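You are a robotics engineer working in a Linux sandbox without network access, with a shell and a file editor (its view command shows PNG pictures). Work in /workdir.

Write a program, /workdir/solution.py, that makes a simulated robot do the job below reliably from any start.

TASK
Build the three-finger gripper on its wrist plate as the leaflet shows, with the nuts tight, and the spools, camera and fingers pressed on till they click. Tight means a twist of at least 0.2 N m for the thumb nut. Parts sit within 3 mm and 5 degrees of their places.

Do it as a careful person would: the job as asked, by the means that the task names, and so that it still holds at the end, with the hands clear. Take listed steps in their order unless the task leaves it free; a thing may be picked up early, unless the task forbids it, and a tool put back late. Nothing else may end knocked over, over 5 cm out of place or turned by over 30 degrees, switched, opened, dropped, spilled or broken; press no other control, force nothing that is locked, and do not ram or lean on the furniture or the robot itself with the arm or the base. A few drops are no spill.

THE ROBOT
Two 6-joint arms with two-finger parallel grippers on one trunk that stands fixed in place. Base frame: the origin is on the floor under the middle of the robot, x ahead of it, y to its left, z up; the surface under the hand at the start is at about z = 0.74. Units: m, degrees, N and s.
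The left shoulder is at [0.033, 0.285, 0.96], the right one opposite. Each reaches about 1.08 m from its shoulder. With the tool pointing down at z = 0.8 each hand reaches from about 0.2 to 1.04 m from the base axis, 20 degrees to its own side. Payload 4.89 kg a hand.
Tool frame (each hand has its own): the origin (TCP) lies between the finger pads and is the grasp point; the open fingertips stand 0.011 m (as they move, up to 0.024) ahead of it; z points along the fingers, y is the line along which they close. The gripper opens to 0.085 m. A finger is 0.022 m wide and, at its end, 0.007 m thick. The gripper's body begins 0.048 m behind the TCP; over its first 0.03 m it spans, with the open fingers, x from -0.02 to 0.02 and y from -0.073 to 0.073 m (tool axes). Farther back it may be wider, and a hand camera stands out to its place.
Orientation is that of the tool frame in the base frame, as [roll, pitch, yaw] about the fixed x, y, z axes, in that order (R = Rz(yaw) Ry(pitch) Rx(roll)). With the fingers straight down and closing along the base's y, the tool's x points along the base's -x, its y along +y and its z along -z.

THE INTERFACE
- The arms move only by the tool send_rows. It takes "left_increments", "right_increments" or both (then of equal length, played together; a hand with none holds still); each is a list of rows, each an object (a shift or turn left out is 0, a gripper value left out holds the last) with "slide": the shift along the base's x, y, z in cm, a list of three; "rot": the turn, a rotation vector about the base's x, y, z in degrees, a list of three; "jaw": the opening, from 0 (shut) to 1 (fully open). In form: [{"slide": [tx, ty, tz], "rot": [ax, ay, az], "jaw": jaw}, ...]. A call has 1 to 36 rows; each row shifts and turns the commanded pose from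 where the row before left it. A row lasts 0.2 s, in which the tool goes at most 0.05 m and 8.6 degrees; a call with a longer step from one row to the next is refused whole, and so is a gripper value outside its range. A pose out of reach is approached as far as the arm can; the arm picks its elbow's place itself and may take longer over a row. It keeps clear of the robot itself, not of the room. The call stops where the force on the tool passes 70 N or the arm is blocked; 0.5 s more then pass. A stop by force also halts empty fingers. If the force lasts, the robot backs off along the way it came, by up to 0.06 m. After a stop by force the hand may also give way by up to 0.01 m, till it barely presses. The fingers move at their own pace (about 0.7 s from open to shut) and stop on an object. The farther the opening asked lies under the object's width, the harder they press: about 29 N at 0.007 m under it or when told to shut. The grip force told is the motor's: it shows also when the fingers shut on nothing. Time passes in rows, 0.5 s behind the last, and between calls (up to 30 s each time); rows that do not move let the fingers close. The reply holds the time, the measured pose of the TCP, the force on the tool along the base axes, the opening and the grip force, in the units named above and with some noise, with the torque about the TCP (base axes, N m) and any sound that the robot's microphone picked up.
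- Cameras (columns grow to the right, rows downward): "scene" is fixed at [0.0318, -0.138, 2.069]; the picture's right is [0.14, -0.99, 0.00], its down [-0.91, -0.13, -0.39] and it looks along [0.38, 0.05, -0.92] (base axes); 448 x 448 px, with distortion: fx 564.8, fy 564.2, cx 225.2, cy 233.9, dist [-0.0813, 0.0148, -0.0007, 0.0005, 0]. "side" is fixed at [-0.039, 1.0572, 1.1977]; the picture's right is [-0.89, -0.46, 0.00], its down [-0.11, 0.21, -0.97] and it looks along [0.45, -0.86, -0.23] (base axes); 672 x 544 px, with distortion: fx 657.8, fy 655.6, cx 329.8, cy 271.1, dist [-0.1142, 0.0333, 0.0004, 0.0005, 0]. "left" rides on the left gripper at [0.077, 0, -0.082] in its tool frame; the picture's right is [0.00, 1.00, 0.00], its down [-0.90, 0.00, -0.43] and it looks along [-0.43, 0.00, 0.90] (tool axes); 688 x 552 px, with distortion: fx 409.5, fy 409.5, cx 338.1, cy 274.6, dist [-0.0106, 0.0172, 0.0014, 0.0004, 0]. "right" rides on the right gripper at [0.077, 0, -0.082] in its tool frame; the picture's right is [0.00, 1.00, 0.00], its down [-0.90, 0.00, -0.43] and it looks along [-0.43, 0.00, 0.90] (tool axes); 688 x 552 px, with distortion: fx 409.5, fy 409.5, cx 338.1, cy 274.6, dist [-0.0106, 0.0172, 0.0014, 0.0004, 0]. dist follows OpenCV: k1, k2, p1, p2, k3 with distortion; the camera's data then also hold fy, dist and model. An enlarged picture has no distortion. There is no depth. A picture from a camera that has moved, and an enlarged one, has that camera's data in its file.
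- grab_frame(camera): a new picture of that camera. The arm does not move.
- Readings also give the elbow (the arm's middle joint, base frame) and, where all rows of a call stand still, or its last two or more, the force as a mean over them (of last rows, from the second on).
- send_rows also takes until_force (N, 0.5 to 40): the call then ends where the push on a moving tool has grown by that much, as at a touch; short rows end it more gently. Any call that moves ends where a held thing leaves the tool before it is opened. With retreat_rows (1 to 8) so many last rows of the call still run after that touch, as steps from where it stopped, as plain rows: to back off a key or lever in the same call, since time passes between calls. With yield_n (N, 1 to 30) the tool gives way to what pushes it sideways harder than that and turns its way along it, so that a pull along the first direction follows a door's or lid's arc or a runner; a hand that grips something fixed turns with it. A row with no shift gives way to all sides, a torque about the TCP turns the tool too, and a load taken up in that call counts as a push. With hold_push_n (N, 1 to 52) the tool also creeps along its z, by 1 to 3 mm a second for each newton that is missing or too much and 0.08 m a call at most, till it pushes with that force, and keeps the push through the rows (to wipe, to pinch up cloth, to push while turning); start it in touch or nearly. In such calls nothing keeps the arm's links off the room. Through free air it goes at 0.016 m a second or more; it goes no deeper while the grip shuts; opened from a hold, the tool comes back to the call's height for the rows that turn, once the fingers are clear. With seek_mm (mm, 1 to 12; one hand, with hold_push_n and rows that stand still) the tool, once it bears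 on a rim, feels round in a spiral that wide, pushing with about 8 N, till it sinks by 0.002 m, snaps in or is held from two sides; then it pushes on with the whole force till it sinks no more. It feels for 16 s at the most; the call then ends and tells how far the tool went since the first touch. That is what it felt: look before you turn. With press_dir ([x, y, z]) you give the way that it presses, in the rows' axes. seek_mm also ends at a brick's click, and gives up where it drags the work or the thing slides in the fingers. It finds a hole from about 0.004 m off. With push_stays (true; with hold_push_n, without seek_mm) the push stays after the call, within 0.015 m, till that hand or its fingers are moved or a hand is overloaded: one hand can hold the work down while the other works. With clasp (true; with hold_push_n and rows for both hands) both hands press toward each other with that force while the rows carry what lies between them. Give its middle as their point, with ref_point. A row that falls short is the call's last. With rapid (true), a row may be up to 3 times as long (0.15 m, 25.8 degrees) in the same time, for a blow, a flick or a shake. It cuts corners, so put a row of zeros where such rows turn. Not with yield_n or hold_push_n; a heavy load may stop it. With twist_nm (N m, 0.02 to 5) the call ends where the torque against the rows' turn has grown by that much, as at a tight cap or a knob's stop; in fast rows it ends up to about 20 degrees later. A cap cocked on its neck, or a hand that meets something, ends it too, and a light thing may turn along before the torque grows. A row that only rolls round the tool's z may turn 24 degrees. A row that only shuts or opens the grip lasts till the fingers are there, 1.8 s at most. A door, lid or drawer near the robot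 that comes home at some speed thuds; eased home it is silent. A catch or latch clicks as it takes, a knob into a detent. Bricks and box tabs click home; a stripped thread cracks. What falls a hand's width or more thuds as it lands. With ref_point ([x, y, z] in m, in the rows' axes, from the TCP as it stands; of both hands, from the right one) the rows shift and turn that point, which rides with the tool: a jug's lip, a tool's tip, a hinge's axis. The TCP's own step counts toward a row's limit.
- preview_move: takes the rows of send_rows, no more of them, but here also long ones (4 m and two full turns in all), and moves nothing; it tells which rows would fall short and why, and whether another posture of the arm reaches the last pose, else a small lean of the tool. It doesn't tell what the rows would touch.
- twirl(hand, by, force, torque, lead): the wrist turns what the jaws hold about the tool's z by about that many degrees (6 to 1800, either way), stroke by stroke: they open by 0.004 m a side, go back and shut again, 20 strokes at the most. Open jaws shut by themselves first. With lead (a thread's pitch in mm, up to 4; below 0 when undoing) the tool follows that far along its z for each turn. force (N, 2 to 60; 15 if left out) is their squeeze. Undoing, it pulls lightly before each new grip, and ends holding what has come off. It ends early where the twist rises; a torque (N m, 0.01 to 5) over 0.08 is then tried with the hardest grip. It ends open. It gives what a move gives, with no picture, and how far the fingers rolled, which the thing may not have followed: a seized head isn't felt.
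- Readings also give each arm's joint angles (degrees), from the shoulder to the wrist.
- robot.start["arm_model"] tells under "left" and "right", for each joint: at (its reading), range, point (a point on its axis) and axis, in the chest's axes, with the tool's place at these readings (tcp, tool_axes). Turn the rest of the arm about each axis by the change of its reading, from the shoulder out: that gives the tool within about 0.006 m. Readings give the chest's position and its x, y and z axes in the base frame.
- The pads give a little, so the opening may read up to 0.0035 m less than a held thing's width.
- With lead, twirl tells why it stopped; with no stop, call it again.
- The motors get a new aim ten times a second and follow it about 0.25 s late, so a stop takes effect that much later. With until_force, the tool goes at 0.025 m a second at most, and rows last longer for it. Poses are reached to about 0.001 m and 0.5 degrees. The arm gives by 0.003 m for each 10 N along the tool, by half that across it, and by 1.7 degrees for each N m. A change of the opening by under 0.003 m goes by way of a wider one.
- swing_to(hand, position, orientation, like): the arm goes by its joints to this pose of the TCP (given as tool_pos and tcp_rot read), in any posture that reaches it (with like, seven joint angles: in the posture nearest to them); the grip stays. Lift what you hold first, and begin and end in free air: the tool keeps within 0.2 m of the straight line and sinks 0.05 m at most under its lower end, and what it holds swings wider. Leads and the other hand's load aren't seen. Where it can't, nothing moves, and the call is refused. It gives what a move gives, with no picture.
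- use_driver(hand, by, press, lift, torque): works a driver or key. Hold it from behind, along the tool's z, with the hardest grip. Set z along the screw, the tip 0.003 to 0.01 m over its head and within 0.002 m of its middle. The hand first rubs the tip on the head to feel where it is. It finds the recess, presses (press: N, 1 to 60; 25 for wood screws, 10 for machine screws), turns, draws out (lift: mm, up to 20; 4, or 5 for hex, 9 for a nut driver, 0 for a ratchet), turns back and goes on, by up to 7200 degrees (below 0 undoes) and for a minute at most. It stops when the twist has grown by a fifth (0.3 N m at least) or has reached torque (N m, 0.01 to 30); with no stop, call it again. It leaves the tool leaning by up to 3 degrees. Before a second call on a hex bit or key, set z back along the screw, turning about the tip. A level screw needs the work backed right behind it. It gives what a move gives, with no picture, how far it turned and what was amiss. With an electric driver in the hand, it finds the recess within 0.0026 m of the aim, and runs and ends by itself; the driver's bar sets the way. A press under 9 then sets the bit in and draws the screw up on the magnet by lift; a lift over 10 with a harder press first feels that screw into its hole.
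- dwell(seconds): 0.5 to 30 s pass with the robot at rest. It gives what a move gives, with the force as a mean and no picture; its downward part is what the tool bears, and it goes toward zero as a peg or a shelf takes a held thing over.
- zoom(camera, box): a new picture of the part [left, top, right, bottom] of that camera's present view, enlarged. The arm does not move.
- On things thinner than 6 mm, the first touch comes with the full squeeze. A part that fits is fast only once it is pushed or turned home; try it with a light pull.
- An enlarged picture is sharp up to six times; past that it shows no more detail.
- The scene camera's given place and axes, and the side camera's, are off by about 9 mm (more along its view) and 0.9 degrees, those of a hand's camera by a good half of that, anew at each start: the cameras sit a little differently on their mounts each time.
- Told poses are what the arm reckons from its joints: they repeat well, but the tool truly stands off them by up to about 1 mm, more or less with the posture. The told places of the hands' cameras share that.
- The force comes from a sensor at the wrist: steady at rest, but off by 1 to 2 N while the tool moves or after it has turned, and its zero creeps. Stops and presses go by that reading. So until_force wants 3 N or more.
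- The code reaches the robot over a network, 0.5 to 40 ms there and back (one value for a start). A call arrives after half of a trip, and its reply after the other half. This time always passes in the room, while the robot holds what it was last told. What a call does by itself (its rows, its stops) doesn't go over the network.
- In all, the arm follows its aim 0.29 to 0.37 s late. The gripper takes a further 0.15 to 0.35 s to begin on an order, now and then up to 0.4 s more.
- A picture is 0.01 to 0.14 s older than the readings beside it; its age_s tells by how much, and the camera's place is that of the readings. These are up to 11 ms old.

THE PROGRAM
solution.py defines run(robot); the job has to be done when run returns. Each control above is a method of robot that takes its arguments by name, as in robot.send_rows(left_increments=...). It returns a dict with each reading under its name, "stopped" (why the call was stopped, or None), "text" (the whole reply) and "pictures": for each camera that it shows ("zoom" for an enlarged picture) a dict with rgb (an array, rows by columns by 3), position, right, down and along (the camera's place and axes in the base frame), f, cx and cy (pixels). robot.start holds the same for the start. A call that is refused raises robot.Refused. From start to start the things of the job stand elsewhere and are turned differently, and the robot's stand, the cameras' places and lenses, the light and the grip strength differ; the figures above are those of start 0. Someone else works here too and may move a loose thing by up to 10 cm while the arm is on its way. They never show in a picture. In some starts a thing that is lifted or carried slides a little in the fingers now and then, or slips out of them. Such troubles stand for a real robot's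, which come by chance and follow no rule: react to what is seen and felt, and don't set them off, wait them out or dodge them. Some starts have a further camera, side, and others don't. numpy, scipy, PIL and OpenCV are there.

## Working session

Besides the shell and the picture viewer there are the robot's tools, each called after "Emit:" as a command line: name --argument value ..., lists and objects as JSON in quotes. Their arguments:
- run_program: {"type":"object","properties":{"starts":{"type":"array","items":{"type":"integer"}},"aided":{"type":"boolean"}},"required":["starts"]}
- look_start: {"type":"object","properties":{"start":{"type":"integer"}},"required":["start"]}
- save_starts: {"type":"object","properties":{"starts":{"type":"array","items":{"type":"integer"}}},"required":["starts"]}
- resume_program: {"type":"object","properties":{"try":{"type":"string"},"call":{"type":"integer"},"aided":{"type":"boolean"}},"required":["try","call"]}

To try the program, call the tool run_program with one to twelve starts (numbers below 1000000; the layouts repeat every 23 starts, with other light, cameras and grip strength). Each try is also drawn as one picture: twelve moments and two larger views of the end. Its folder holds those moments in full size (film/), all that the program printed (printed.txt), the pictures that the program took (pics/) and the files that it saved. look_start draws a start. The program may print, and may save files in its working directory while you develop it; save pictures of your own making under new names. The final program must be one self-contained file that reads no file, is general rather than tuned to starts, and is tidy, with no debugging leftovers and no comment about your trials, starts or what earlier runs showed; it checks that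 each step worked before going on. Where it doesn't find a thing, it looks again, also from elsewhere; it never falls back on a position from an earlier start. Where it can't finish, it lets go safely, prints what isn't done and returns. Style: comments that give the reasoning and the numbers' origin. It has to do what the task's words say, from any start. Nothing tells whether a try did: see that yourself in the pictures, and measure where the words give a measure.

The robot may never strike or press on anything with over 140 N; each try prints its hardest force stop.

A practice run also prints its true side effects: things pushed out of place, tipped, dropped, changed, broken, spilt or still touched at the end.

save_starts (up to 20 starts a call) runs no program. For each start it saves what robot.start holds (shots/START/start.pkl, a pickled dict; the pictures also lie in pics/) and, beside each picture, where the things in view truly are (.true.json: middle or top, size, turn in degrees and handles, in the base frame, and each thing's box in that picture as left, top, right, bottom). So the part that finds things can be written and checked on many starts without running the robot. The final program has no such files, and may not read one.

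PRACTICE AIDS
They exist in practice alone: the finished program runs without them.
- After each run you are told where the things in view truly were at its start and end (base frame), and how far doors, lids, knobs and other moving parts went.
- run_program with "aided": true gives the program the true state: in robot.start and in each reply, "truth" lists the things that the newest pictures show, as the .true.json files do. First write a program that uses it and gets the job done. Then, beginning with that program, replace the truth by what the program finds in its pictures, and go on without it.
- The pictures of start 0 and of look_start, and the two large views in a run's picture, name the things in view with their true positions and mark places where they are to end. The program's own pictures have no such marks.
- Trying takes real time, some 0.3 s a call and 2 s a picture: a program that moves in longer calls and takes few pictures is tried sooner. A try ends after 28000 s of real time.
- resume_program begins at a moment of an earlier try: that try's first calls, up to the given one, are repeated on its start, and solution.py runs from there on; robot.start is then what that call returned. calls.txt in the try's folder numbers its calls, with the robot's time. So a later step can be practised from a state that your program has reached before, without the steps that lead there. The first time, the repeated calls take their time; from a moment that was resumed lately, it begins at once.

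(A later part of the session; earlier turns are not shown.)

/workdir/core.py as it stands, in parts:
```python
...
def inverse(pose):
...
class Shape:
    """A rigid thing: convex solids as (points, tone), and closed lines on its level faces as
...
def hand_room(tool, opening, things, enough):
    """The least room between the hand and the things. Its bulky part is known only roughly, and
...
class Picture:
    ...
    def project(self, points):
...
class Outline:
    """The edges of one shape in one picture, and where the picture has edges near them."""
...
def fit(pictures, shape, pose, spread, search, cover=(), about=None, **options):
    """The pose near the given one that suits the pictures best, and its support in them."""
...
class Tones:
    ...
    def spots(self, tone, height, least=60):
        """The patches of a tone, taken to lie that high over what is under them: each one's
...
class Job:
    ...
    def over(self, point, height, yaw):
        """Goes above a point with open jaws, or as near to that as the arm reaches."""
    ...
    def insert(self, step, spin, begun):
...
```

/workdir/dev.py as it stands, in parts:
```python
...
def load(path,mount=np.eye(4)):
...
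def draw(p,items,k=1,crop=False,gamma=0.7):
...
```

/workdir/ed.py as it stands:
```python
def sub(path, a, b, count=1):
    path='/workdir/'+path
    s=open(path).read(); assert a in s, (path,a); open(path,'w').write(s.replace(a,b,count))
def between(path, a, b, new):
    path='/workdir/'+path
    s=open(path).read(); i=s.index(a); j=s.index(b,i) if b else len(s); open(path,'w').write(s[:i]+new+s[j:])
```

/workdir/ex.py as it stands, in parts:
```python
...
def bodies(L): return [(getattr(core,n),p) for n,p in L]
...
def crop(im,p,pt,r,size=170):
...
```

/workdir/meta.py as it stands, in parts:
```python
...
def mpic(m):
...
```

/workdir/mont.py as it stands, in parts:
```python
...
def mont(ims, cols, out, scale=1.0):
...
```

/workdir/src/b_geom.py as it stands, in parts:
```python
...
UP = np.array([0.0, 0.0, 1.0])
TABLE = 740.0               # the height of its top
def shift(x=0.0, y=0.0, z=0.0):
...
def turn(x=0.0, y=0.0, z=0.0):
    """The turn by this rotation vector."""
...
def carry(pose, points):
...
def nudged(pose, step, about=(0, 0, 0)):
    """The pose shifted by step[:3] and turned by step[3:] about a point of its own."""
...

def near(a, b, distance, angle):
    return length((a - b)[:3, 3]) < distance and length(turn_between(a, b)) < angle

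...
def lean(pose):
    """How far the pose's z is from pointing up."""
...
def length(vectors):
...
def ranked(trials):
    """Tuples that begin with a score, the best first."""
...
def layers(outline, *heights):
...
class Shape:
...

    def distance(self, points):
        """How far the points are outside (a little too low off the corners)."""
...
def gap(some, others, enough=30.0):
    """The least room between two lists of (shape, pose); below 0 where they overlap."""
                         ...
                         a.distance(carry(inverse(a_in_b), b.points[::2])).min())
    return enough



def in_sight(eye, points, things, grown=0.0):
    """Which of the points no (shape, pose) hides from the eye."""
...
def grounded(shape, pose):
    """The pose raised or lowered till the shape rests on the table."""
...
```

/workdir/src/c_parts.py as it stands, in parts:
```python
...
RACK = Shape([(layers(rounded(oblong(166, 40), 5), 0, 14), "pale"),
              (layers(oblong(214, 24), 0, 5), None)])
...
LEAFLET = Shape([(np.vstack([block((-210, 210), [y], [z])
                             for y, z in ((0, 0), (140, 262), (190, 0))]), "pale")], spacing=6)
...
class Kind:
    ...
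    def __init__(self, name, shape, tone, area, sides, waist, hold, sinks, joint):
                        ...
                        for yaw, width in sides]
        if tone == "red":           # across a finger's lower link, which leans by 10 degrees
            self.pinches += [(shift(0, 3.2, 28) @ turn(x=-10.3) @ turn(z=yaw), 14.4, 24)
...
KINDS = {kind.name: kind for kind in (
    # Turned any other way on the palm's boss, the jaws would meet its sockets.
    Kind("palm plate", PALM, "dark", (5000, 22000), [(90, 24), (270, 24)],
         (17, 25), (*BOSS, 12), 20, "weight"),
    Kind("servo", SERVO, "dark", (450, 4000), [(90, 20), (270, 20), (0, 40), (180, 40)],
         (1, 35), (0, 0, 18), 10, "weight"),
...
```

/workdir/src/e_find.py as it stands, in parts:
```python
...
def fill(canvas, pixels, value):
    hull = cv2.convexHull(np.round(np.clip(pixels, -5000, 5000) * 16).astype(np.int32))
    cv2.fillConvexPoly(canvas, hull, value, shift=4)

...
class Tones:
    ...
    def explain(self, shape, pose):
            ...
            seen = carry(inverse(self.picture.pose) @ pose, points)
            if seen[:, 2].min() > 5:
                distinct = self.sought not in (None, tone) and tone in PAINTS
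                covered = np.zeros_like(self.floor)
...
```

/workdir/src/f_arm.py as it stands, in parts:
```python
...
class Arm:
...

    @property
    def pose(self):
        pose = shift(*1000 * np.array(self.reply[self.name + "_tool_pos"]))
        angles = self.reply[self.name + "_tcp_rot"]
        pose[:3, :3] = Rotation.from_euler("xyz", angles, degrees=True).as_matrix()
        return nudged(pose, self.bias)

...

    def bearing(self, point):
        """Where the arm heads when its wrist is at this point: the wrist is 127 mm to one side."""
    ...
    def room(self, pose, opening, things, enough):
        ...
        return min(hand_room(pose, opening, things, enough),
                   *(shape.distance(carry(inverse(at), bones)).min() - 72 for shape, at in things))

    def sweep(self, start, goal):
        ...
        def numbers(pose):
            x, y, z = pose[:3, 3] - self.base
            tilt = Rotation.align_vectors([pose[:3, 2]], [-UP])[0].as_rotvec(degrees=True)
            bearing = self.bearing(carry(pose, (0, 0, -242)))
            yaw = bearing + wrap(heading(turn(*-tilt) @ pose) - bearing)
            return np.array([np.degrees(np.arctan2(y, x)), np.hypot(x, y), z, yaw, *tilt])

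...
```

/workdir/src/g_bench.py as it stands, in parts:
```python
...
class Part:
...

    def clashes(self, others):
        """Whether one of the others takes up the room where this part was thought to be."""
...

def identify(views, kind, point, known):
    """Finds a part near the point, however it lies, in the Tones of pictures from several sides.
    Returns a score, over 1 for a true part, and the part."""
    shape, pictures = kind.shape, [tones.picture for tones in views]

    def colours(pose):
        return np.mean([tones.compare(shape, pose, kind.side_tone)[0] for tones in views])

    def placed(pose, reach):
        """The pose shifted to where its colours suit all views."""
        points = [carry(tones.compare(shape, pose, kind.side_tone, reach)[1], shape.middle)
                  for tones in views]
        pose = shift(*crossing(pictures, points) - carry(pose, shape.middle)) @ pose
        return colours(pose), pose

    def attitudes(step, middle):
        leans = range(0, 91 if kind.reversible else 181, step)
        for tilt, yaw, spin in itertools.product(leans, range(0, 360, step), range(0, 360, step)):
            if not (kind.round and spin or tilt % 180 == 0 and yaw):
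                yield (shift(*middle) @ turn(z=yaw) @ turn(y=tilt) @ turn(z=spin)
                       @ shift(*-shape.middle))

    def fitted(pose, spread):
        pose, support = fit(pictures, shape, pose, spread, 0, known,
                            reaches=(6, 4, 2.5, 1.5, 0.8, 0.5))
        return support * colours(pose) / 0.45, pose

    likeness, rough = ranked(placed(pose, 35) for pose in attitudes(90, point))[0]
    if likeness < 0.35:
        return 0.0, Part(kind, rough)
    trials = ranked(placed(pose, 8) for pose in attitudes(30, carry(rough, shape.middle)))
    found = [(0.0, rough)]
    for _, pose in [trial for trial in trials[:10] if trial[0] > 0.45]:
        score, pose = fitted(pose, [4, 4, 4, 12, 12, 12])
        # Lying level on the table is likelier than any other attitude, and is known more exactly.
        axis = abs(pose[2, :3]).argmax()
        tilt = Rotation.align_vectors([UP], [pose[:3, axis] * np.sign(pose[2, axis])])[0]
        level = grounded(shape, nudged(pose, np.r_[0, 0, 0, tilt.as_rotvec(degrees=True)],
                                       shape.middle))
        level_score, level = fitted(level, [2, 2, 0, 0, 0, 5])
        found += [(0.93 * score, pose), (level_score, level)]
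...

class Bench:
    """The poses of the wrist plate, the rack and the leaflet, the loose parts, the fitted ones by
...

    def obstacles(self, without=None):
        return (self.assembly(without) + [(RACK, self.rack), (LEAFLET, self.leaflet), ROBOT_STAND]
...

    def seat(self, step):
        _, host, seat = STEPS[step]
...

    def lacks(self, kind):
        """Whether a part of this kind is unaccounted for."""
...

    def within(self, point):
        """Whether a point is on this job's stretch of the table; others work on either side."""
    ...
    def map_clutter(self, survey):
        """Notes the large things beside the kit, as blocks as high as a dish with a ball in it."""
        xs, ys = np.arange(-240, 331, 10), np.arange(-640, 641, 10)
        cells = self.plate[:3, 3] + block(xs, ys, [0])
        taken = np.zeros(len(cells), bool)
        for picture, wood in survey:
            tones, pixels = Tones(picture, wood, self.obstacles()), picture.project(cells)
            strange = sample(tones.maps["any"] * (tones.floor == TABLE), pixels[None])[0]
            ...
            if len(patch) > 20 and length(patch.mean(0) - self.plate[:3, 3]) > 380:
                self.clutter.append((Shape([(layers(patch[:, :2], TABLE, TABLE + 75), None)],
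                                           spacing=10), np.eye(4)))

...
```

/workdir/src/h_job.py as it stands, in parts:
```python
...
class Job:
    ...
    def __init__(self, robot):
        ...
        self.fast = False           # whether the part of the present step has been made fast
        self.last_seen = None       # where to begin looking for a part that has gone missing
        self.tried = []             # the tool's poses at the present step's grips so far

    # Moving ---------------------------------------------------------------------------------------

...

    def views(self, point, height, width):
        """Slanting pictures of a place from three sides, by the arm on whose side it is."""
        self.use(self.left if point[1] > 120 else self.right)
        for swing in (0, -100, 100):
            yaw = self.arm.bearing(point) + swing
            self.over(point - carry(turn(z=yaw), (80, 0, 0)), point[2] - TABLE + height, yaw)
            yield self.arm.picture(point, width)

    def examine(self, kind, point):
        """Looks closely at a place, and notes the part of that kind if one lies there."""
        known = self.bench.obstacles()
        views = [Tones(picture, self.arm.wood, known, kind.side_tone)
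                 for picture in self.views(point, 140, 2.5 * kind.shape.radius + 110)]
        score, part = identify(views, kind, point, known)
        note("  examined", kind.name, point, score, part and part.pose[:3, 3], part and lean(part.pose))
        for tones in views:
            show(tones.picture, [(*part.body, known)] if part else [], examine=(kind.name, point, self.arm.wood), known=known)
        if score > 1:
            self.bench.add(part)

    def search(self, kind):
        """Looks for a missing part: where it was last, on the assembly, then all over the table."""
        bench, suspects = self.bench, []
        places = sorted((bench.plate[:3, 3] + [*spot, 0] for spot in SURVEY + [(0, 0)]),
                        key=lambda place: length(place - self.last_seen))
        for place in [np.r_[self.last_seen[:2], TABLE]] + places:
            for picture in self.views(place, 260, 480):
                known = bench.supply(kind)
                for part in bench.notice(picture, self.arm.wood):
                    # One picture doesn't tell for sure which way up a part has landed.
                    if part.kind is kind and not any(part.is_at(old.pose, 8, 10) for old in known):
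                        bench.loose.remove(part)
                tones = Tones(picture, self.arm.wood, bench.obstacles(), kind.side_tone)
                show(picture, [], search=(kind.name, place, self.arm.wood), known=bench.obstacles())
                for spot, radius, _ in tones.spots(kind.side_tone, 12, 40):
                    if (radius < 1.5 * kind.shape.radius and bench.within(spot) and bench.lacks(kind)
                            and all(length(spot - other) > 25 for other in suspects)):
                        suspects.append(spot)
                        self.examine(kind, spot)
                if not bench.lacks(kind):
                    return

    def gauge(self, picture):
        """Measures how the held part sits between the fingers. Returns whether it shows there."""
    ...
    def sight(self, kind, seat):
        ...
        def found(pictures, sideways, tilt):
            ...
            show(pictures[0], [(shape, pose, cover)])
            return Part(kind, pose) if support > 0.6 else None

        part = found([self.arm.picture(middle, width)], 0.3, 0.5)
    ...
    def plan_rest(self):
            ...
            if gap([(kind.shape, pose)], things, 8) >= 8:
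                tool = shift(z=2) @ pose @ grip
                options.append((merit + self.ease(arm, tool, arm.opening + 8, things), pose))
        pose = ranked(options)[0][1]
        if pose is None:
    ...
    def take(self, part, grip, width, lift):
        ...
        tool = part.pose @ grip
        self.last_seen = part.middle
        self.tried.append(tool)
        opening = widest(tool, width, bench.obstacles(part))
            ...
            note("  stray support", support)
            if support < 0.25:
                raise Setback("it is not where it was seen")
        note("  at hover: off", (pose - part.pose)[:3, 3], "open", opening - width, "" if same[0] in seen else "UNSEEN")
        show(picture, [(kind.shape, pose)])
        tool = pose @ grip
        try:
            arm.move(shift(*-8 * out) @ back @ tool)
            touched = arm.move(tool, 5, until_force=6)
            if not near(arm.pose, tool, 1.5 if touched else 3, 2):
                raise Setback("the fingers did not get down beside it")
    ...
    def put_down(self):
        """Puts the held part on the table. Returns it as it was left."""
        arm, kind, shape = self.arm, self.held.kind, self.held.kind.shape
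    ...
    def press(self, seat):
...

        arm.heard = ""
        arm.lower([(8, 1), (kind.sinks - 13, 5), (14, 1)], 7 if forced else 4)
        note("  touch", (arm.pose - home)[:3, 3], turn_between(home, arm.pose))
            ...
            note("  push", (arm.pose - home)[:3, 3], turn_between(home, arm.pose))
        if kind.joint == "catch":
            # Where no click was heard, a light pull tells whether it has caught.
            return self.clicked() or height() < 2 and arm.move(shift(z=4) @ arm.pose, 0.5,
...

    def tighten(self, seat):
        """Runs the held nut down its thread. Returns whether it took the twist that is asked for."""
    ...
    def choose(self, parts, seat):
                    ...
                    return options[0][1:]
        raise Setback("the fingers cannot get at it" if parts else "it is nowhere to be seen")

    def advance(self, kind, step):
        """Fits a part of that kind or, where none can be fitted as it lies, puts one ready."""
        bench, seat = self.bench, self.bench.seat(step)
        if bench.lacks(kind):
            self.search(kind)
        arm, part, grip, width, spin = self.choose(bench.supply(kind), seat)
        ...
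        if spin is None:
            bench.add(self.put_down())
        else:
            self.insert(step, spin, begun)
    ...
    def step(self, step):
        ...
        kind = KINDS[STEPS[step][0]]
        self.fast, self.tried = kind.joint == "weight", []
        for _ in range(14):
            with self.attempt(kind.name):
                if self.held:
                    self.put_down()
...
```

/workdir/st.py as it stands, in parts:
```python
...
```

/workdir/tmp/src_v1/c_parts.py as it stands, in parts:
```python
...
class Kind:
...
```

View /workdir/tmp/m.png

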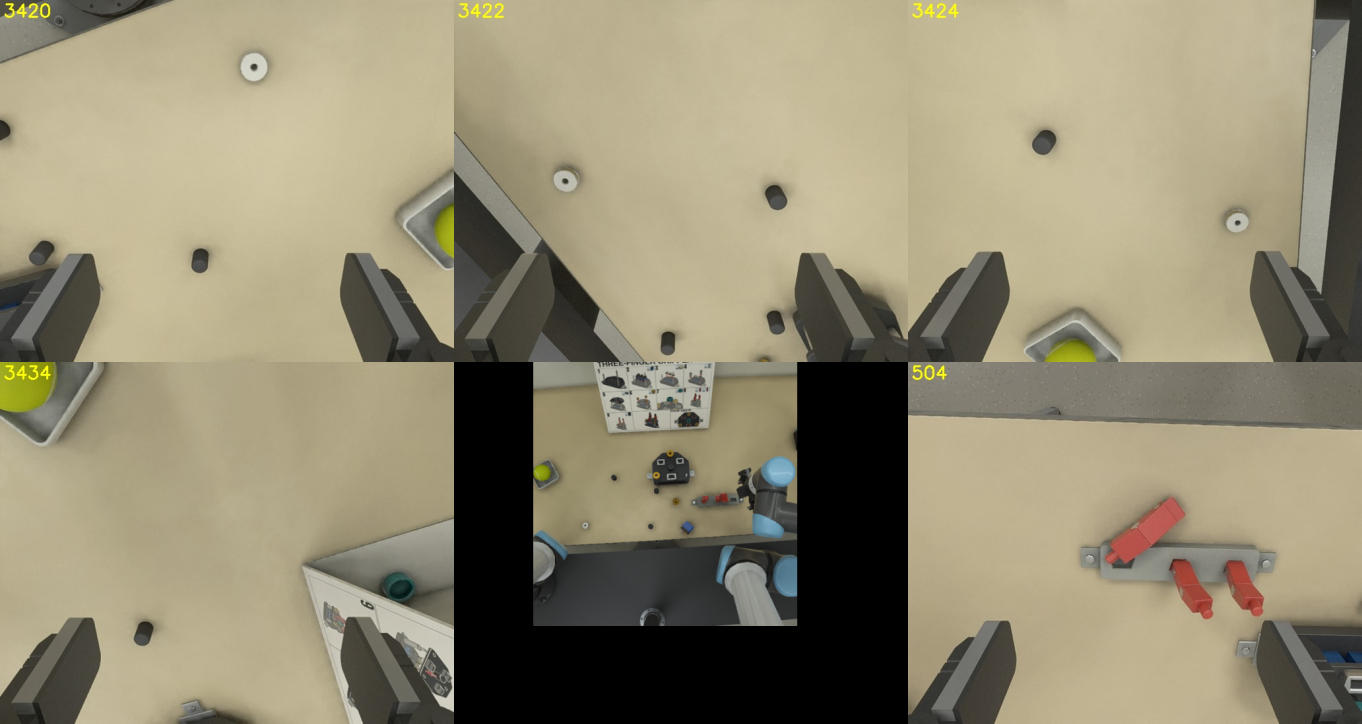

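```bash
cd /workdir && cp -r src tmp/src_v2 && cat > /tmp/e2.py <<'EOF'
import sys; sys.path.insert(0,'/workdir')
from ed import *
E='src/e_find.py'
sub(E,'''    hull = cv2.convexHull(np.round(np.clip(pixels, -5000, 5000) * 16).astype(np.int32))
''','''    hull = cv2.convexHull(np.round(pixels * 16).astype(np.int32))
''')
between(E,'''            if seen[:, 2].min() > 5:''','''                distinct =''','''            front, back = seen[seen[:, 2] > 20], seen[seen[:, 2] <= 20, None]
            if len(front):          # a solid that reaches behind the camera is cut off before it
                cut = front + (back - front) * ((20 - front[:, 2:]) / (back - front)[..., 2:])
                seen = np.vstack([front, *cut])
''')
G='src/b_geom.py'
sub(G,'''    def distance(self, points):''','''    def undersides(self):
        """The normals of the faces that it can lie on: those that its centre of mass is over."""
        centre = np.average([(points.min(0) + points.max(0)) / 2 for points, _ in self.solids], 0,
                            [ConvexHull(points).volume for points, _ in self.solids])
        planes = np.unique(ConvexHull(self.corners).equations.round(5), axis=0)
        normals, offsets = planes[:, :3], planes[:, 3]
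        feet = centre - normals * (normals @ centre + offsets)[:, None]
        return normals[(feet @ normals.T + offsets).max(1) < 0.01]

    def distance(self, points):''')
sub(G,'''    return enough



def in_sight''','''    return enough


def in_sight''')
sub(G,'''def near(a, b,''','''def turn_onto(a, b):
    """The least turn that takes one direction to another."""
    axis = np.cross(a, b) + [0, 1e-12, 0]
    return axis / length(axis) * np.degrees(np.arctan2(length(axis), np.dot(a, b)))


def azimuth(vector):
    return np.degrees(np.arctan2(vector[1], vector[0]))


def near(a, b,''')
sub('src/f_arm.py','Rotation.align_vectors([pose[:3, 2]], [-UP])[0].as_rotvec(degrees=True)','turn_onto(-UP, pose[:3, 2])')
sub('src/f_arm.py','np.array([np.degrees(np.arctan2(y, x)), np.hypot','np.array([azimuth((x, y)), np.hypot')
sub('src/f_arm.py','.min() - 72 for','.min() - 78 for')
P='src/c_parts.py'
between(P,'''        if tone == "red":   ''','''KINDS = ''','''        self.undersides = shape.undersides()
        if tone == "red":           # across a finger's lower link, which leans by about 9 degrees
            self.pinches += [(shift(0, 3.2, 28) @ turn(x=-9) @ turn(z=yaw), 14.4, 24)
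                             for yaw in (0, 180)]
        if self.round:              # end to end, for one that has rolled up against something
            self.pinches += [(shift(*shape.middle) @ turn(x=angle), shape.height, 12)
                             for angle in (90, -90)]
            self.undersides = [np.array([np.sqrt(1 - z ** 2), 0, z])
                               for z in np.unique(self.undersides[:, 2].round(2))]

    def rests(self, grip):
        """Poses on the table that the part can be left in with this grip, the most upright first."""
        sides = self.undersides
        if self.round:
            way = grip[:3, 2] if abs(grip[2, 1]) > 0.7 else np.cross(grip[:3, 1], UP)
            sides = np.vstack([carry(turn(z=azimuth(way) + flip), sides) for flip in (0, 180)])
        rests = [turn(*turn_onto(side, -UP)) for side in sides if abs(side @ grip[:3, 1]) < 0.25]
        return [grounded(self.shape, rest) for rest in sorted(rests, key=lean)]


''')
B='src/g_bench.py'
between(B,'''def identify(''','''class Bench:''','''def identify(views, kind, point, known):
    """Finds a part near the point, however it lies, in the Tones of pictures from several sides.
    Returns a score, over 1 for a true part, and the part."""
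    shape, pictures = kind.shape, [tones.picture for tones in views]

    def colours(pose):
        return np.mean([tones.compare(shape, pose, kind.side_tone)[0] for tones in views])

    def turned(pose, angles):
        return nudged(pose, np.r_[0, 0, 0, angles], shape.middle)

    def placed(pose, reach):
        """The pose shifted to where its colours suit all views."""
        points = [carry(tones.compare(shape, pose, kind.side_tone, reach)[1], shape.middle)
                  for tones in views]
        pose = shift(*crossing(pictures, points) - carry(pose, shape.middle)) @ pose
        return colours(pose), pose

    def improved(score, pose):
        """The pose turned, in ever smaller steps, till its colours suit no better."""
        for angle in (24, 12, 12, 6):
            for axis in np.eye(3)[:3 - kind.round]:
                score, pose = ranked([(score, pose)]
                                     + [placed(turned(pose, pose[:3, :3] @ axis * way), 6)
                                        for way in (angle, -angle)])[0]
        return score, pose

    def fitted(pose, spread):
        pose, support = fit(pictures, shape, pose, spread, 0, known,
                            reaches=(6, 4, 2.5, 1.5, 0.8, 0.5))
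        supported = -3 < gap([(shape, pose)], known + [TABLE_TOP]) < 3
        return supported * support * colours(pose) / 0.45, pose

    trials = []
    for side in kind.undersides:
        rest = turned(shift(*point - shape.middle), turn_onto(side, -UP))
        yaws = range(0, 360, 360 if kind.round and abs(side[2]) == 1 else 30)
        trials += ranked(placed(turned(rest, yaw * UP), 30) for yaw in yaws)[:2]
    found = [(0.0, shift(*point))]
    for score, pose in [improved(*trial) for trial in ranked(trials)[:8] if trial[0] > 0.4]:
        if score > 0.55:
            score, pose = fitted(pose, [4, 4, 4, 12, 12, 12])
            # Resting on the table is likelier than any other attitude, and is known more exactly.
            if kind.round:
                pose = pose @ turn(z=azimuth(-pose[2, :3]))
            side = min(kind.undersides @ pose[:3, :3].T, key=lambda side: side[2])
            level = grounded(shape, turned(pose, turn_onto(side, -UP)))
            found += [(0.9 * score, pose), fitted(level, [2, 2, 0, 0, 0, 5])]
    score, pose = ranked(found)[0]
    return score, Part(kind, pose)


''')
sub(B,'''        """Notes the large things beside the kit, as blocks as high as a dish with a ball in it."""
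        xs, ys = np.arange(-240, 331, 10), np.arange(-640, 641, 10)
''','''        """Fences off the wall and the table beyond the survey, and notes the large things beside
        the kit as blocks as high as the tallest of them, a box with a webcam on it."""
        (x, y), top = self.plate[:2, 3], TABLE + 135
        self.clutter = [slab((x + 450, 2000), (-2000, 2000), (0, 2000))]
        self.clutter += [slab((x - 260, 2000), (y + 640 * side, 2000 * side), (0, top))
                         for side in (-1, 1)]
        xs, ys = np.arange(-240, 331, 10), np.arange(-640, 641, 10)
''')
sub(B,'''tones, pixels = Tones(picture, wood, self.obstacles()), picture.project(cells)''','''tones, pixels = Tones(picture, wood, self.known()), picture.project(cells)''')
sub(B,'''[(layers(patch[:, :2], TABLE, TABLE + 75), None)],
                                           spacing=10), np.eye(4)))''','''[(layers(patch[:, :2], TABLE, top), None)], spacing=10),
                                     np.eye(4)))''')
between(B,'''    def obstacles(self''','''    def seat(self''','''    def known(self, without=None):
        return (self.assembly(without) + [(RACK, self.rack), (LEAFLET, self.leaflet)]
                + [part.body for part in self.loose if part is not without])

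    def obstacles(self, without=None):
        return self.known(without) + self.clutter + [ROBOT_STAND]

''')
EOF
python3 /tmp/e2.py && ./build.sh && cat > tb.py <<'EOF'
"""tb.py: runs identify on recorded cases, in two processes."""
from td import *
from multiprocessing import Pool
cv2.setNumThreads(1)
def one(i):
    c=C[i]; V,k,known=views(c); t=time.time(); s,p=identify(V,k,c['pt'],known)
    return i,s,p.pose,time.time()-t,[Outline(v.picture,*p.body,known).support() for v in V],[v.compare(*p.body,k.side_tone)[0] for v in V]
if __name__=='__main__':
    sel=eval(sys.argv[1]); R=pickle.load(open('tmp/res.pkl','rb')) if len(sys.argv)>2 else {}
    with Pool(2) as P:
        for r in P.imap_unordered(one,sel): R[r[0]]=r[1:]; pickle.dump(R,open('tmp/res.pkl','wb'))
EOF
export OMP_NUM_THREADS=1 OPENBLAS_NUM_THREADS=1; python3 -c "
from dev import *
for k in KINDS.values(): print(k.name,[(round(lean(turn(*turn_onto(s,-UP)))),round(azimuth(s))) for s in k.undersides])
"; timeout 560 python3 tb.py "[i for i,c in enumerate(C) if c['run'][:3]!='015' or (c['run'][9:],c['call']) in [('2',101),('2',2234),('4',48),('4',1521),('8',50),('10',167),('11',1293),('0',510),('4',4083),('5',1326),('5',1480),('8',1451),('0',114),('5',1287),('5',1235),('12',417),('12',689)]]" && cat > tp.py <<'EOF'
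from td import *
R=pickle.load(open('tmp/res.pkl','rb')); ims=[]
f=eval('lambda i,c,s:'+(sys.argv[1] if len(sys.argv)>1 else 'True'))
for i in sorted(R):
    s,pose,t,sup,col=R[i]; c=C[i]
    if not f(i,c,s): continue
    k=KINDS[c['name']]; part=Part(k,pose)
    print(i,c['run'][1:3],c['run'][9:],c['call'],c['name'],'%.2f>%.2f'%(c['old'],s),part.middle.round().astype(int),'L%.0f'%lean(pose),'%.2f %.2f %.0fs'%(np.mean(sup),np.mean(col),t))
    if len(sys.argv)>2:
        known=bodies(c['metas'][0]['known'])
        for m in c['metas'][:int(sys.argv[2])]:
            p=mpic(m); im,A=crop(draw(p,[]),p,part.middle,k.shape.radius+(10 if s>.5 else 25),130)
            if s>0:
              for x,y in (Outline(p,*part.body,known).at@A[:,:2].T+A[:,2]).round().astype(int).clip(0,129): im[y,x]=(0,255,0)
            cv2.putText(im,'%d %.1f'%(i,s),(2,12),0,.45,(0,255,255),1); ims.append(im)
if ims: mont(ims,12,'tmp/m.png')
EOF
python3 tp.py
```

```text
palm plate [(90, 180), (90, 134), (160, 96), (160, 95), (90, -90), (0, -180), (180, 0), (159, 90), (90, 90), (160, 85), (160, 84), (90, 46), (90, 0)]
servo [(90, -180), (90, -90), (132, -90), (161, -90), (0, 0), (131, 90), (90, 90), (90, 0)]
finger tip [(0, 0), (90, 0), (180, 0)]
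thumb nut [(0, 0), (67, 0), (90, 0), (180, 0)]
camera [(0, 0), (90, 0), (180, 0)]
spool [(0, 0), (90, 0), (180, 0)]
pillar [(0, 0), (90, 0), (180, 0)]
thumb [(90, 180), (90, -90), (0, 0), (180, -180), (80, 90), (90, 0)]
finger [(90, 180), (90, -90), (0, 0), (180, 0), (80, 90), (90, 0)]
0 11 23 49 servo 0.00>1.79 [450 321 750] L90 0.85 0.94 34s
1 11 23 66 spool 0.00>1.56 [577 226 746] L0 0.80 0.88 5s
2 11 23 84 pillar 0.00>1.25 [720 162 749] L90 0.73 0.77 6s
3 11 23 101 thumb nut 0.00>1.79 [ 396 -148  751] L0 0.83 0.97 8s
4 11 23 116 finger tip 0.00>2.14 [389  31 752] L0 0.98 0.98 5s
5 11 23 178 thumb nut 0.00>1.55 [ 629 -415  753] L66 0.81 0.96 8s
6 11 23 193 finger tip 0.00>1.79 [720  55 750] L90 0.84 0.96 5s
7 11 23 209 servo 0.00>1.68 [481 270 763] L0 0.89 0.85 20s
8 11 23 226 pillar 0.00>1.30 [620 149 749] L90 0.76 0.76 6s
9 13 1 181 thumb nut 1.80>1.79 [ 595 -408  751] L0 0.84 0.96 9s
10 13 3 179 thumb nut 1.60>1.55 [ 450 -514  750] L1 0.80 0.97 8s
11 13 7 131 pillar 1.27>1.29 [648  75 749] L90 0.81 0.72 6s
12 13 7 224 thumb nut 1.48>1.43 [ 437 -466  752] L179 0.74 0.97 8s
14 15 0 114 spool 1.60>1.54 [ 725 -261  758] L90 0.89 0.88 6s
22 15 0 510 thumb 0.36>1.31 [ 450 -271  758] L79 0.78 0.85 24s
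43 15 2 101 spool 0.00>1.17 [ 335 -118  753] L89 0.81 0.72 6s
58 15 2 2234 pillar 0.00>1.64 [423 -36 761] L180 0.81 0.92 4s
114 15 4 48 servo 0.25>1.75 [ 235 -146  750] L90 0.88 0.90 37s
124 15 4 1521 thumb nut 0.33>1.46 [ 345 -112  754] L35 0.77 0.95 8s
142 15 4 4083 thumb 0.00>0.00 [ 382 -286  798] L0 0.14 0.20 23s
191 15 5 1235 camera 1.60>1.54 [ 854 -650  755] L93 0.87 0.89 5s
192 15 5 1287 thumb 1.50>1.57 [ 345 -537  750] L80 0.76 0.93 22s
193 15 5 1326 thumb 0.85>1.56 [ 571 -518  750] L80 0.76 0.92 23s
196 15 5 1480 finger 0.50>1.39 [ 420 -537  749] L90 0.73 0.85 22s
201 15 8 50 servo 0.26>1.92 [423  81 750] L90 0.92 0.94 37s
212 15 8 1451 finger 0.92>1.42 [ 606 -468  750] L80 0.69 0.92 22s
215 15 10 167 pillar 0.10>1.32 [352 -88 749] L90 0.80 0.74 6s
321 15 11 1293 pillar 0.24>1.37 [300 164 749] L90 0.80 0.77 6s
377 15 12 417 palm plate 1.60>1.60 [ 792 -187  753] L0 0.74 0.97 52s
384 15 12 689 finger tip 1.78>1.78 [660  97 750] L90 0.83 0.96 5s
```

```bash
cd /workdir && python3 - <<'EOF'
from ed import *
sub('src/g_bench.py','''            found += [(0.9 * score, pose), fitted(level, [2, 2, 0, 0, 0, 5])]
''','''            level_score, level = fitted(level, [2, 2, 0.1, 0, 0, 5])
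            found += [(0.9 * score, pose), (level_score, grounded(shape, level))]
''')
EOF
./build.sh; python3 mont.py tmp/m.png 4 0.5 runs/015_start4/ov_4077_*.jpg runs/015_start4/ov_4083_*.jpg; mkdir -p /tmp/bm && cp core.py dev.py meta.py ex.py td.py tb.py mont.py /tmp/bm/ && (export OMP_NUM_THREADS=1 OPENBLAS_NUM_THREADS=1; nohup timeout 1200 python3 /tmp/bm/tb.py "[i for i,c in enumerate(C) if c['name']!='palm plate' and (c['name'] not in ('finger','thumb') or i%4==0) and (c['old']>1 or i%2==0)]" keep > /tmp/bm/out 2>&1 &)
```

```text
(no output)
```

View /workdir/tmp/m.png

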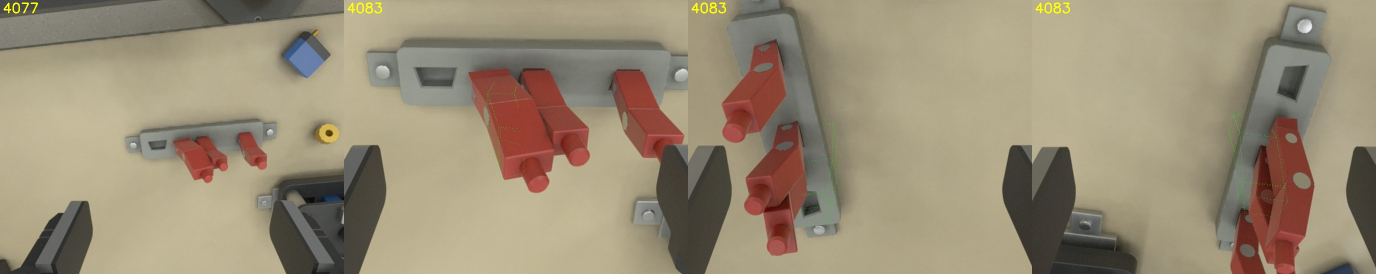

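```bash
cd /workdir && cat > /tmp/e3.py <<'EOF'
import sys; sys.path.insert(0,'/workdir')
from ed import *
B='src/g_bench.py'; J='src/h_job.py'
sub(B,'''        trials += ranked(placed(turned(rest, yaw * UP), 30) for yaw in yaws)[:2]
''','''        trials += ranked(placed(turned(rest, yaw * UP), 15 + shape.radius) for yaw in yaws)[:2]
''')
sub(B,'''    def clashes(self''','''    def turn_over(self):
        middle = self.kind.shape.middle
        self.pose = self.pose @ shift(*middle) @ turn(y=180) @ shift(*-middle)

    def clashes(self''')
between(B,'''    def lacks(self''','''    def within''','''    def surplus(self, kind):
        """How many parts of this kind are known beyond those needed; below 0 if some are missing."""
        return len(self.supply(kind)) - sum(name == kind.name and step not in self.fitted
                                            for step, (name, _, _) in enumerate(STEPS))

''')
sub('src/f_arm.py','''    def bearing(self''','''    @property
    def lift(self):
        """The upward force on the tool."""
        return self.reply[self.name + "_wrist_force"][2]

    def bearing(self''')
sub(J,'''        self.tried = []             # the tool's poses at the present step's grips so far
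''','''        self.tried = []             # the tool's poses at the present step's grips so far
        self.stumped = 0            # how often in the present step there was no part to be had
''')
between(J,'''    def views(self''','''    def gauge(self''','''    def views(self, point, height, width):
        """Slanting pictures of a place from three sides, by the arm on whose side it is. After a
        search in vain they are taken from other sides."""
        self.use(self.left if point[1] > 120 else self.right)
        for swing in (0, -100, 100):
            yaw = self.arm.bearing(point) + swing + (0, 45, -45)[self.stumped % 3]
            self.over(point - carry(turn(z=yaw), (80, 0, 0)), point[2] - TABLE + height, yaw)
            yield self.arm.picture(point, width)

    def examine(self, kind, point):
        """Looks closely at a place, and notes the part of that kind if one lies there."""
        known = self.bench.known()
        views = [Tones(picture, self.arm.wood, known, kind.side_tone)
                 for picture in self.views(point, 140, 3.2 * kind.shape.radius + 95)]
        score, part = identify(views, kind, point, known)
        # Where both ends look alike: a part that topples lies with its top the way that it went.
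        went = part.middle - self.taken_from
        if kind.reversible and part.pose[:3, 2] @ (went + length(went) * UP + UP) < 0:
            part.turn_over()
        note("  examined", kind.name, point, score, part.middle, lean(part.pose))
        for tones in views:
            show(tones.picture, [(*part.body, known)] if part else [], examine=(kind.name, point, self.arm.wood), known=known)
        if score > 1:
            self.bench.add(part)

    def search(self, kind):
        """Looks for a missing part: where it was last, then all over the table and the assembly."""
        bench, suspects = self.bench, []
        places = sorted((bench.plate[:3, 3] + [*spot, 0] for spot in SURVEY + [(0, 0)]),
                        key=lambda place: length(place - self.last_seen))
        for place in [np.r_[self.last_seen[:2], TABLE]] + places:
            for picture in self.views(place, 260, 480):
                before = list(bench.loose)
                for part in bench.notice(picture, self.arm.wood):
                    # One picture doesn't tell for sure what a fallen part is, nor which way up.
                    if ((part.kind is kind or bench.surplus(part.kind) > 0)
                            and not any(part.is_at(old.pose, 8, 10) for old in before)):
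                        bench.loose.remove(part)
                tones = Tones(picture, self.arm.wood, bench.obstacles(), kind.side_tone)
                show(picture, [], search=(kind.name, place, self.arm.wood), known=bench.obstacles())
                for spot, radius, _ in tones.spots(kind.side_tone, 12, 40):
                    if (radius < 1.7 * kind.shape.radius and bench.within(spot)
                            and all(length(spot - other) > 25 for other in suspects)):
                        suspects.append(spot)
                        self.examine(kind, spot)
                        if bench.surplus(kind) >= 0:
                            return

''')
sub(J,'''        self.last_seen = None       # where to begin looking for a part that has gone missing
''','''        self.taken_from = np.zeros(3)
        self.last_seen = None       # where to begin looking for a part that has gone missing
''')
sub(J,'''        self.last_seen = part.middle
        self.tried.append(tool)''','''        self.taken_from = self.last_seen = part.middle
        self.tried.append(tool)''')
sub(J,'''                tool = shift(z=2) @ pose @ grip
                options.append((merit + self.ease(arm, tool, arm.opening + 8, things), pose))
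''','''                merit += self.ease(arm, shift(z=2) @ pose @ grip, arm.opening + 8, things)
                if 45 < lean(pose) < 135:       # to stand it up, a hand must tilt toward its top
                    above = shift(*spot + 25 * UP) @ turn(z=azimuth(pose[:3, 2]))
                    merit += max(-8, self.ease(self.right, above @ turn(y=58) @ DOWN, 30, things))
                options.append((merit, pose))
''')
sub(J,'''            if support < 0.25:
''','''            if support < 0.4:
''')
sub(J,'''        tool = pose @ grip
        try:''','''        tool = pose @ grip
        if hand_room(tool, opening, bench.obstacles(), 0) < -1:
            bench.add(Part(kind, pose))
            raise Setback("something has come into the fingers' way")
        try:''')
between(J,'''        arm.heard = ""''','''        arm.lower([(8, 1)''','''        arm.heard, unloaded = "", arm.lift
''')
between(J,'''        if kind.joint == "catch":
            # Where no click''','''    def tighten''','''        if kind.joint != "catch" or height() >= 2 or self.clicked():
            return height() < 2 or self.clicked()
        # It is home, but no click was heard: a light pull tells whether it has caught.
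        arm.move(shift(z=3) @ home, 1)
        note("  pull", unloaded - arm.lift)
        if unloaded - arm.lift < 5 and kind.reversible:
            self.held.turn_over()
            raise Setback("it does not catch this way up")
        return unloaded - arm.lift >= 5

''')
between(J,'''        raise Setback("the fingers cannot get at it"''','''    def advance''','''        # They may have been seen wrongly, so they are looked for afresh.
        self.bench.loose = [part for part in self.bench.loose if part not in parts]
        self.stumped += 1
        raise Setback("the fingers cannot get at it" if parts else "it is nowhere to be seen")

''')
sub(J,'if bench.lacks(kind):\n            self.search','if bench.surplus(kind) < 0:\n            self.search')
between(J,'''        self.fast, self.tried = kind.joint''','''            with self.attempt(kind.name):
                if self.confirm''','''        self.fast, self.tried, self.stumped = kind.joint == "weight", [], 0
        for _ in range(20):
            if self.stumped == 3:
                break
            with self.attempt(kind.name):
                if self.held:
                    self.put_down()
                self.advance(kind, step)
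''')
sub(J,'''            bench.add(self.put_down())
''','''            self.put_down()
''')
sub(J,'''        """Puts the held part on the table. Returns it as it was left."""''','''        """Puts the held part on a free spot of the table."""''')
sub(J,'''                    return Part(kind, pose)
        raise Setback("it could not be put down")''','''                    return self.bench.add(Part(kind, pose))
        raise Setback("it could not be put down")''')
EOF
python3 /tmp/e3.py && ./build.sh && grep -n "lacks" src/*.py t10.py; cat > tc.py <<'EOF'
"""tc.py: chains the planners on random fallen parts and counts the regrasps."""
from st import *
import sys,time
from multiprocessing import Pool
def one(n):
    rng=np.random.default_rng(n); s=[0,2,4,5,8,10,11,12][n%8]; j=state(f'015_start{s}/state_032.pkl'); b=j.bench; j.stumped=0
    old=b.clutter; b.map_clutter([]); b.clutter+=[(Shape([(c.corners*[1,1,1.8]-[0,0,592],None)],spacing=10),p) for c,p in old]
    step=int(rng.choice([0,1,3,4,6,7,10,11,13,14,15,16,17,18])); 
    for q in range(step):
        k=KINDS[STEPS[q][0]]; b.loose.remove(b.supply(k)[0]); b.fitted[q]=Part(k,b.seat(q))
    k=KINDS[STEPS[step][0]]; p0=b.supply(k)[0]; b.loose.remove(p0)
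    while True:
        side=k.undersides[rng.integers(len(k.undersides))]
        pose=grounded(k.shape,shift(*p0.pose[:2,3]+rng.normal(0,70,2))@turn(z=rng.uniform(0,360))@turn(*turn_onto(side,-UP))@shift(*-k.shape.middle)); p=Part(k,pose)
        if gap([p.body],b.obstacles())>0 and p.middle[0]>b.plate[0,3]-255 and not (k.tone=='red' and lean(pose)>170) and lean(pose)>1: break
    b.add(p); out='%d s%d %s %s L%.0f:'%(n,s,k.name,p.middle[:2].round(),lean(pose)); t=time.time(); cnt=0
    try:
        for cnt in range(6):
            arm,part,grip,w,spin=j.choose([p],b.seat(step)); j.arm=arm
            if spin is not None: break
            j.tried.append(p.pose@grip); b.loose.remove(p); j.held=Part(k,inverse(grip)); arm.reply=dict(arm.reply); arm.reply[arm.name+'_grip_width']=w/1000; arm.reply[arm.name+'_tool_pos']=p.middle/1000
            r=j.plan_rest(); j.tried+=5*[r@grip]; out+=' %s w%.0f %.0f/%.0f>L%.0f'%(arm.name[0],w,lean(p.pose@grip@DOWN),lean(r@grip@DOWN),lean(r)); p=Part(k,r); b.add(p); j.held=None
    except Setback as e: out+=' FAIL '+str(e); cnt=9
    return cnt-(lean(pose)>120), out+' %.0fs'%(time.time()-t)
if __name__=='__main__':
    with Pool(2) as P: R=P.map(one,eval(sys.argv[1]),1)
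    import collections; print(collections.Counter(r[0] for r in R))
    for c,o in R:
        if c>int(sys.argv[2]): print(o)
EOF
sleep 200; cat /tmp/bm/out; pgrep -f bm/tb.py | wc -l
```

```text
t10.py:15:    print(i,len(b.loose),'lacks',[k for k in KINDS if b.lacks(KINDS[k])],max(es),round(time.time()-t1,1))
4
```

```bash
cd /workdir && ls && wc -l src/*.py && ls -la tmp/res.pkl; pgrep -af tb.py; nproc
```

```text
b1.py
b2.py
b3.py
b4.py
b5.py
build.sh
core.py
dbg.py
dev.py
dg.py
ed.py
ex.py
exp1.py
exp_base.py
fake.py
lg.sh
lr.sh
meta.py
mk.py
mont.py
pfit.py
pics
resume.txt
runs
shots
solution.py
src
st.py
start0
t1.py
t10.py
t11.py
t2.py
t3.py
t4.py
t5.py
t6.py
t7.py
t8.py
t9.py
tab.py
tb.py
tc.py
td.py
td2.py
ti.py
tmp
tp.py
tr.py
truth.py
tv.py
tw.py
vis.py
x_drops.py
x_reach.py
x_stress.py
   18 src/a_head.py
  208 src/b_geom.py
  194 src/c_parts.py
  161 src/d_match.py
  159 src/e_find.py
  172 src/f_arm.py
  256 src/g_bench.py
  624 src/h_job.py
 1792 total
-rw-r--r-- 1 agent agent 21292 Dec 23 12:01 tmp/res.pkl
4991 timeout 1200 python3 /tmp/bm/tb.py [i for i,c in enumerate(C) if c['name']!='palm plate' and (c['name'] not in ('finger','thumb') or i%4==0) and (c['old']>1 or i%2==0)] keep
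2
```

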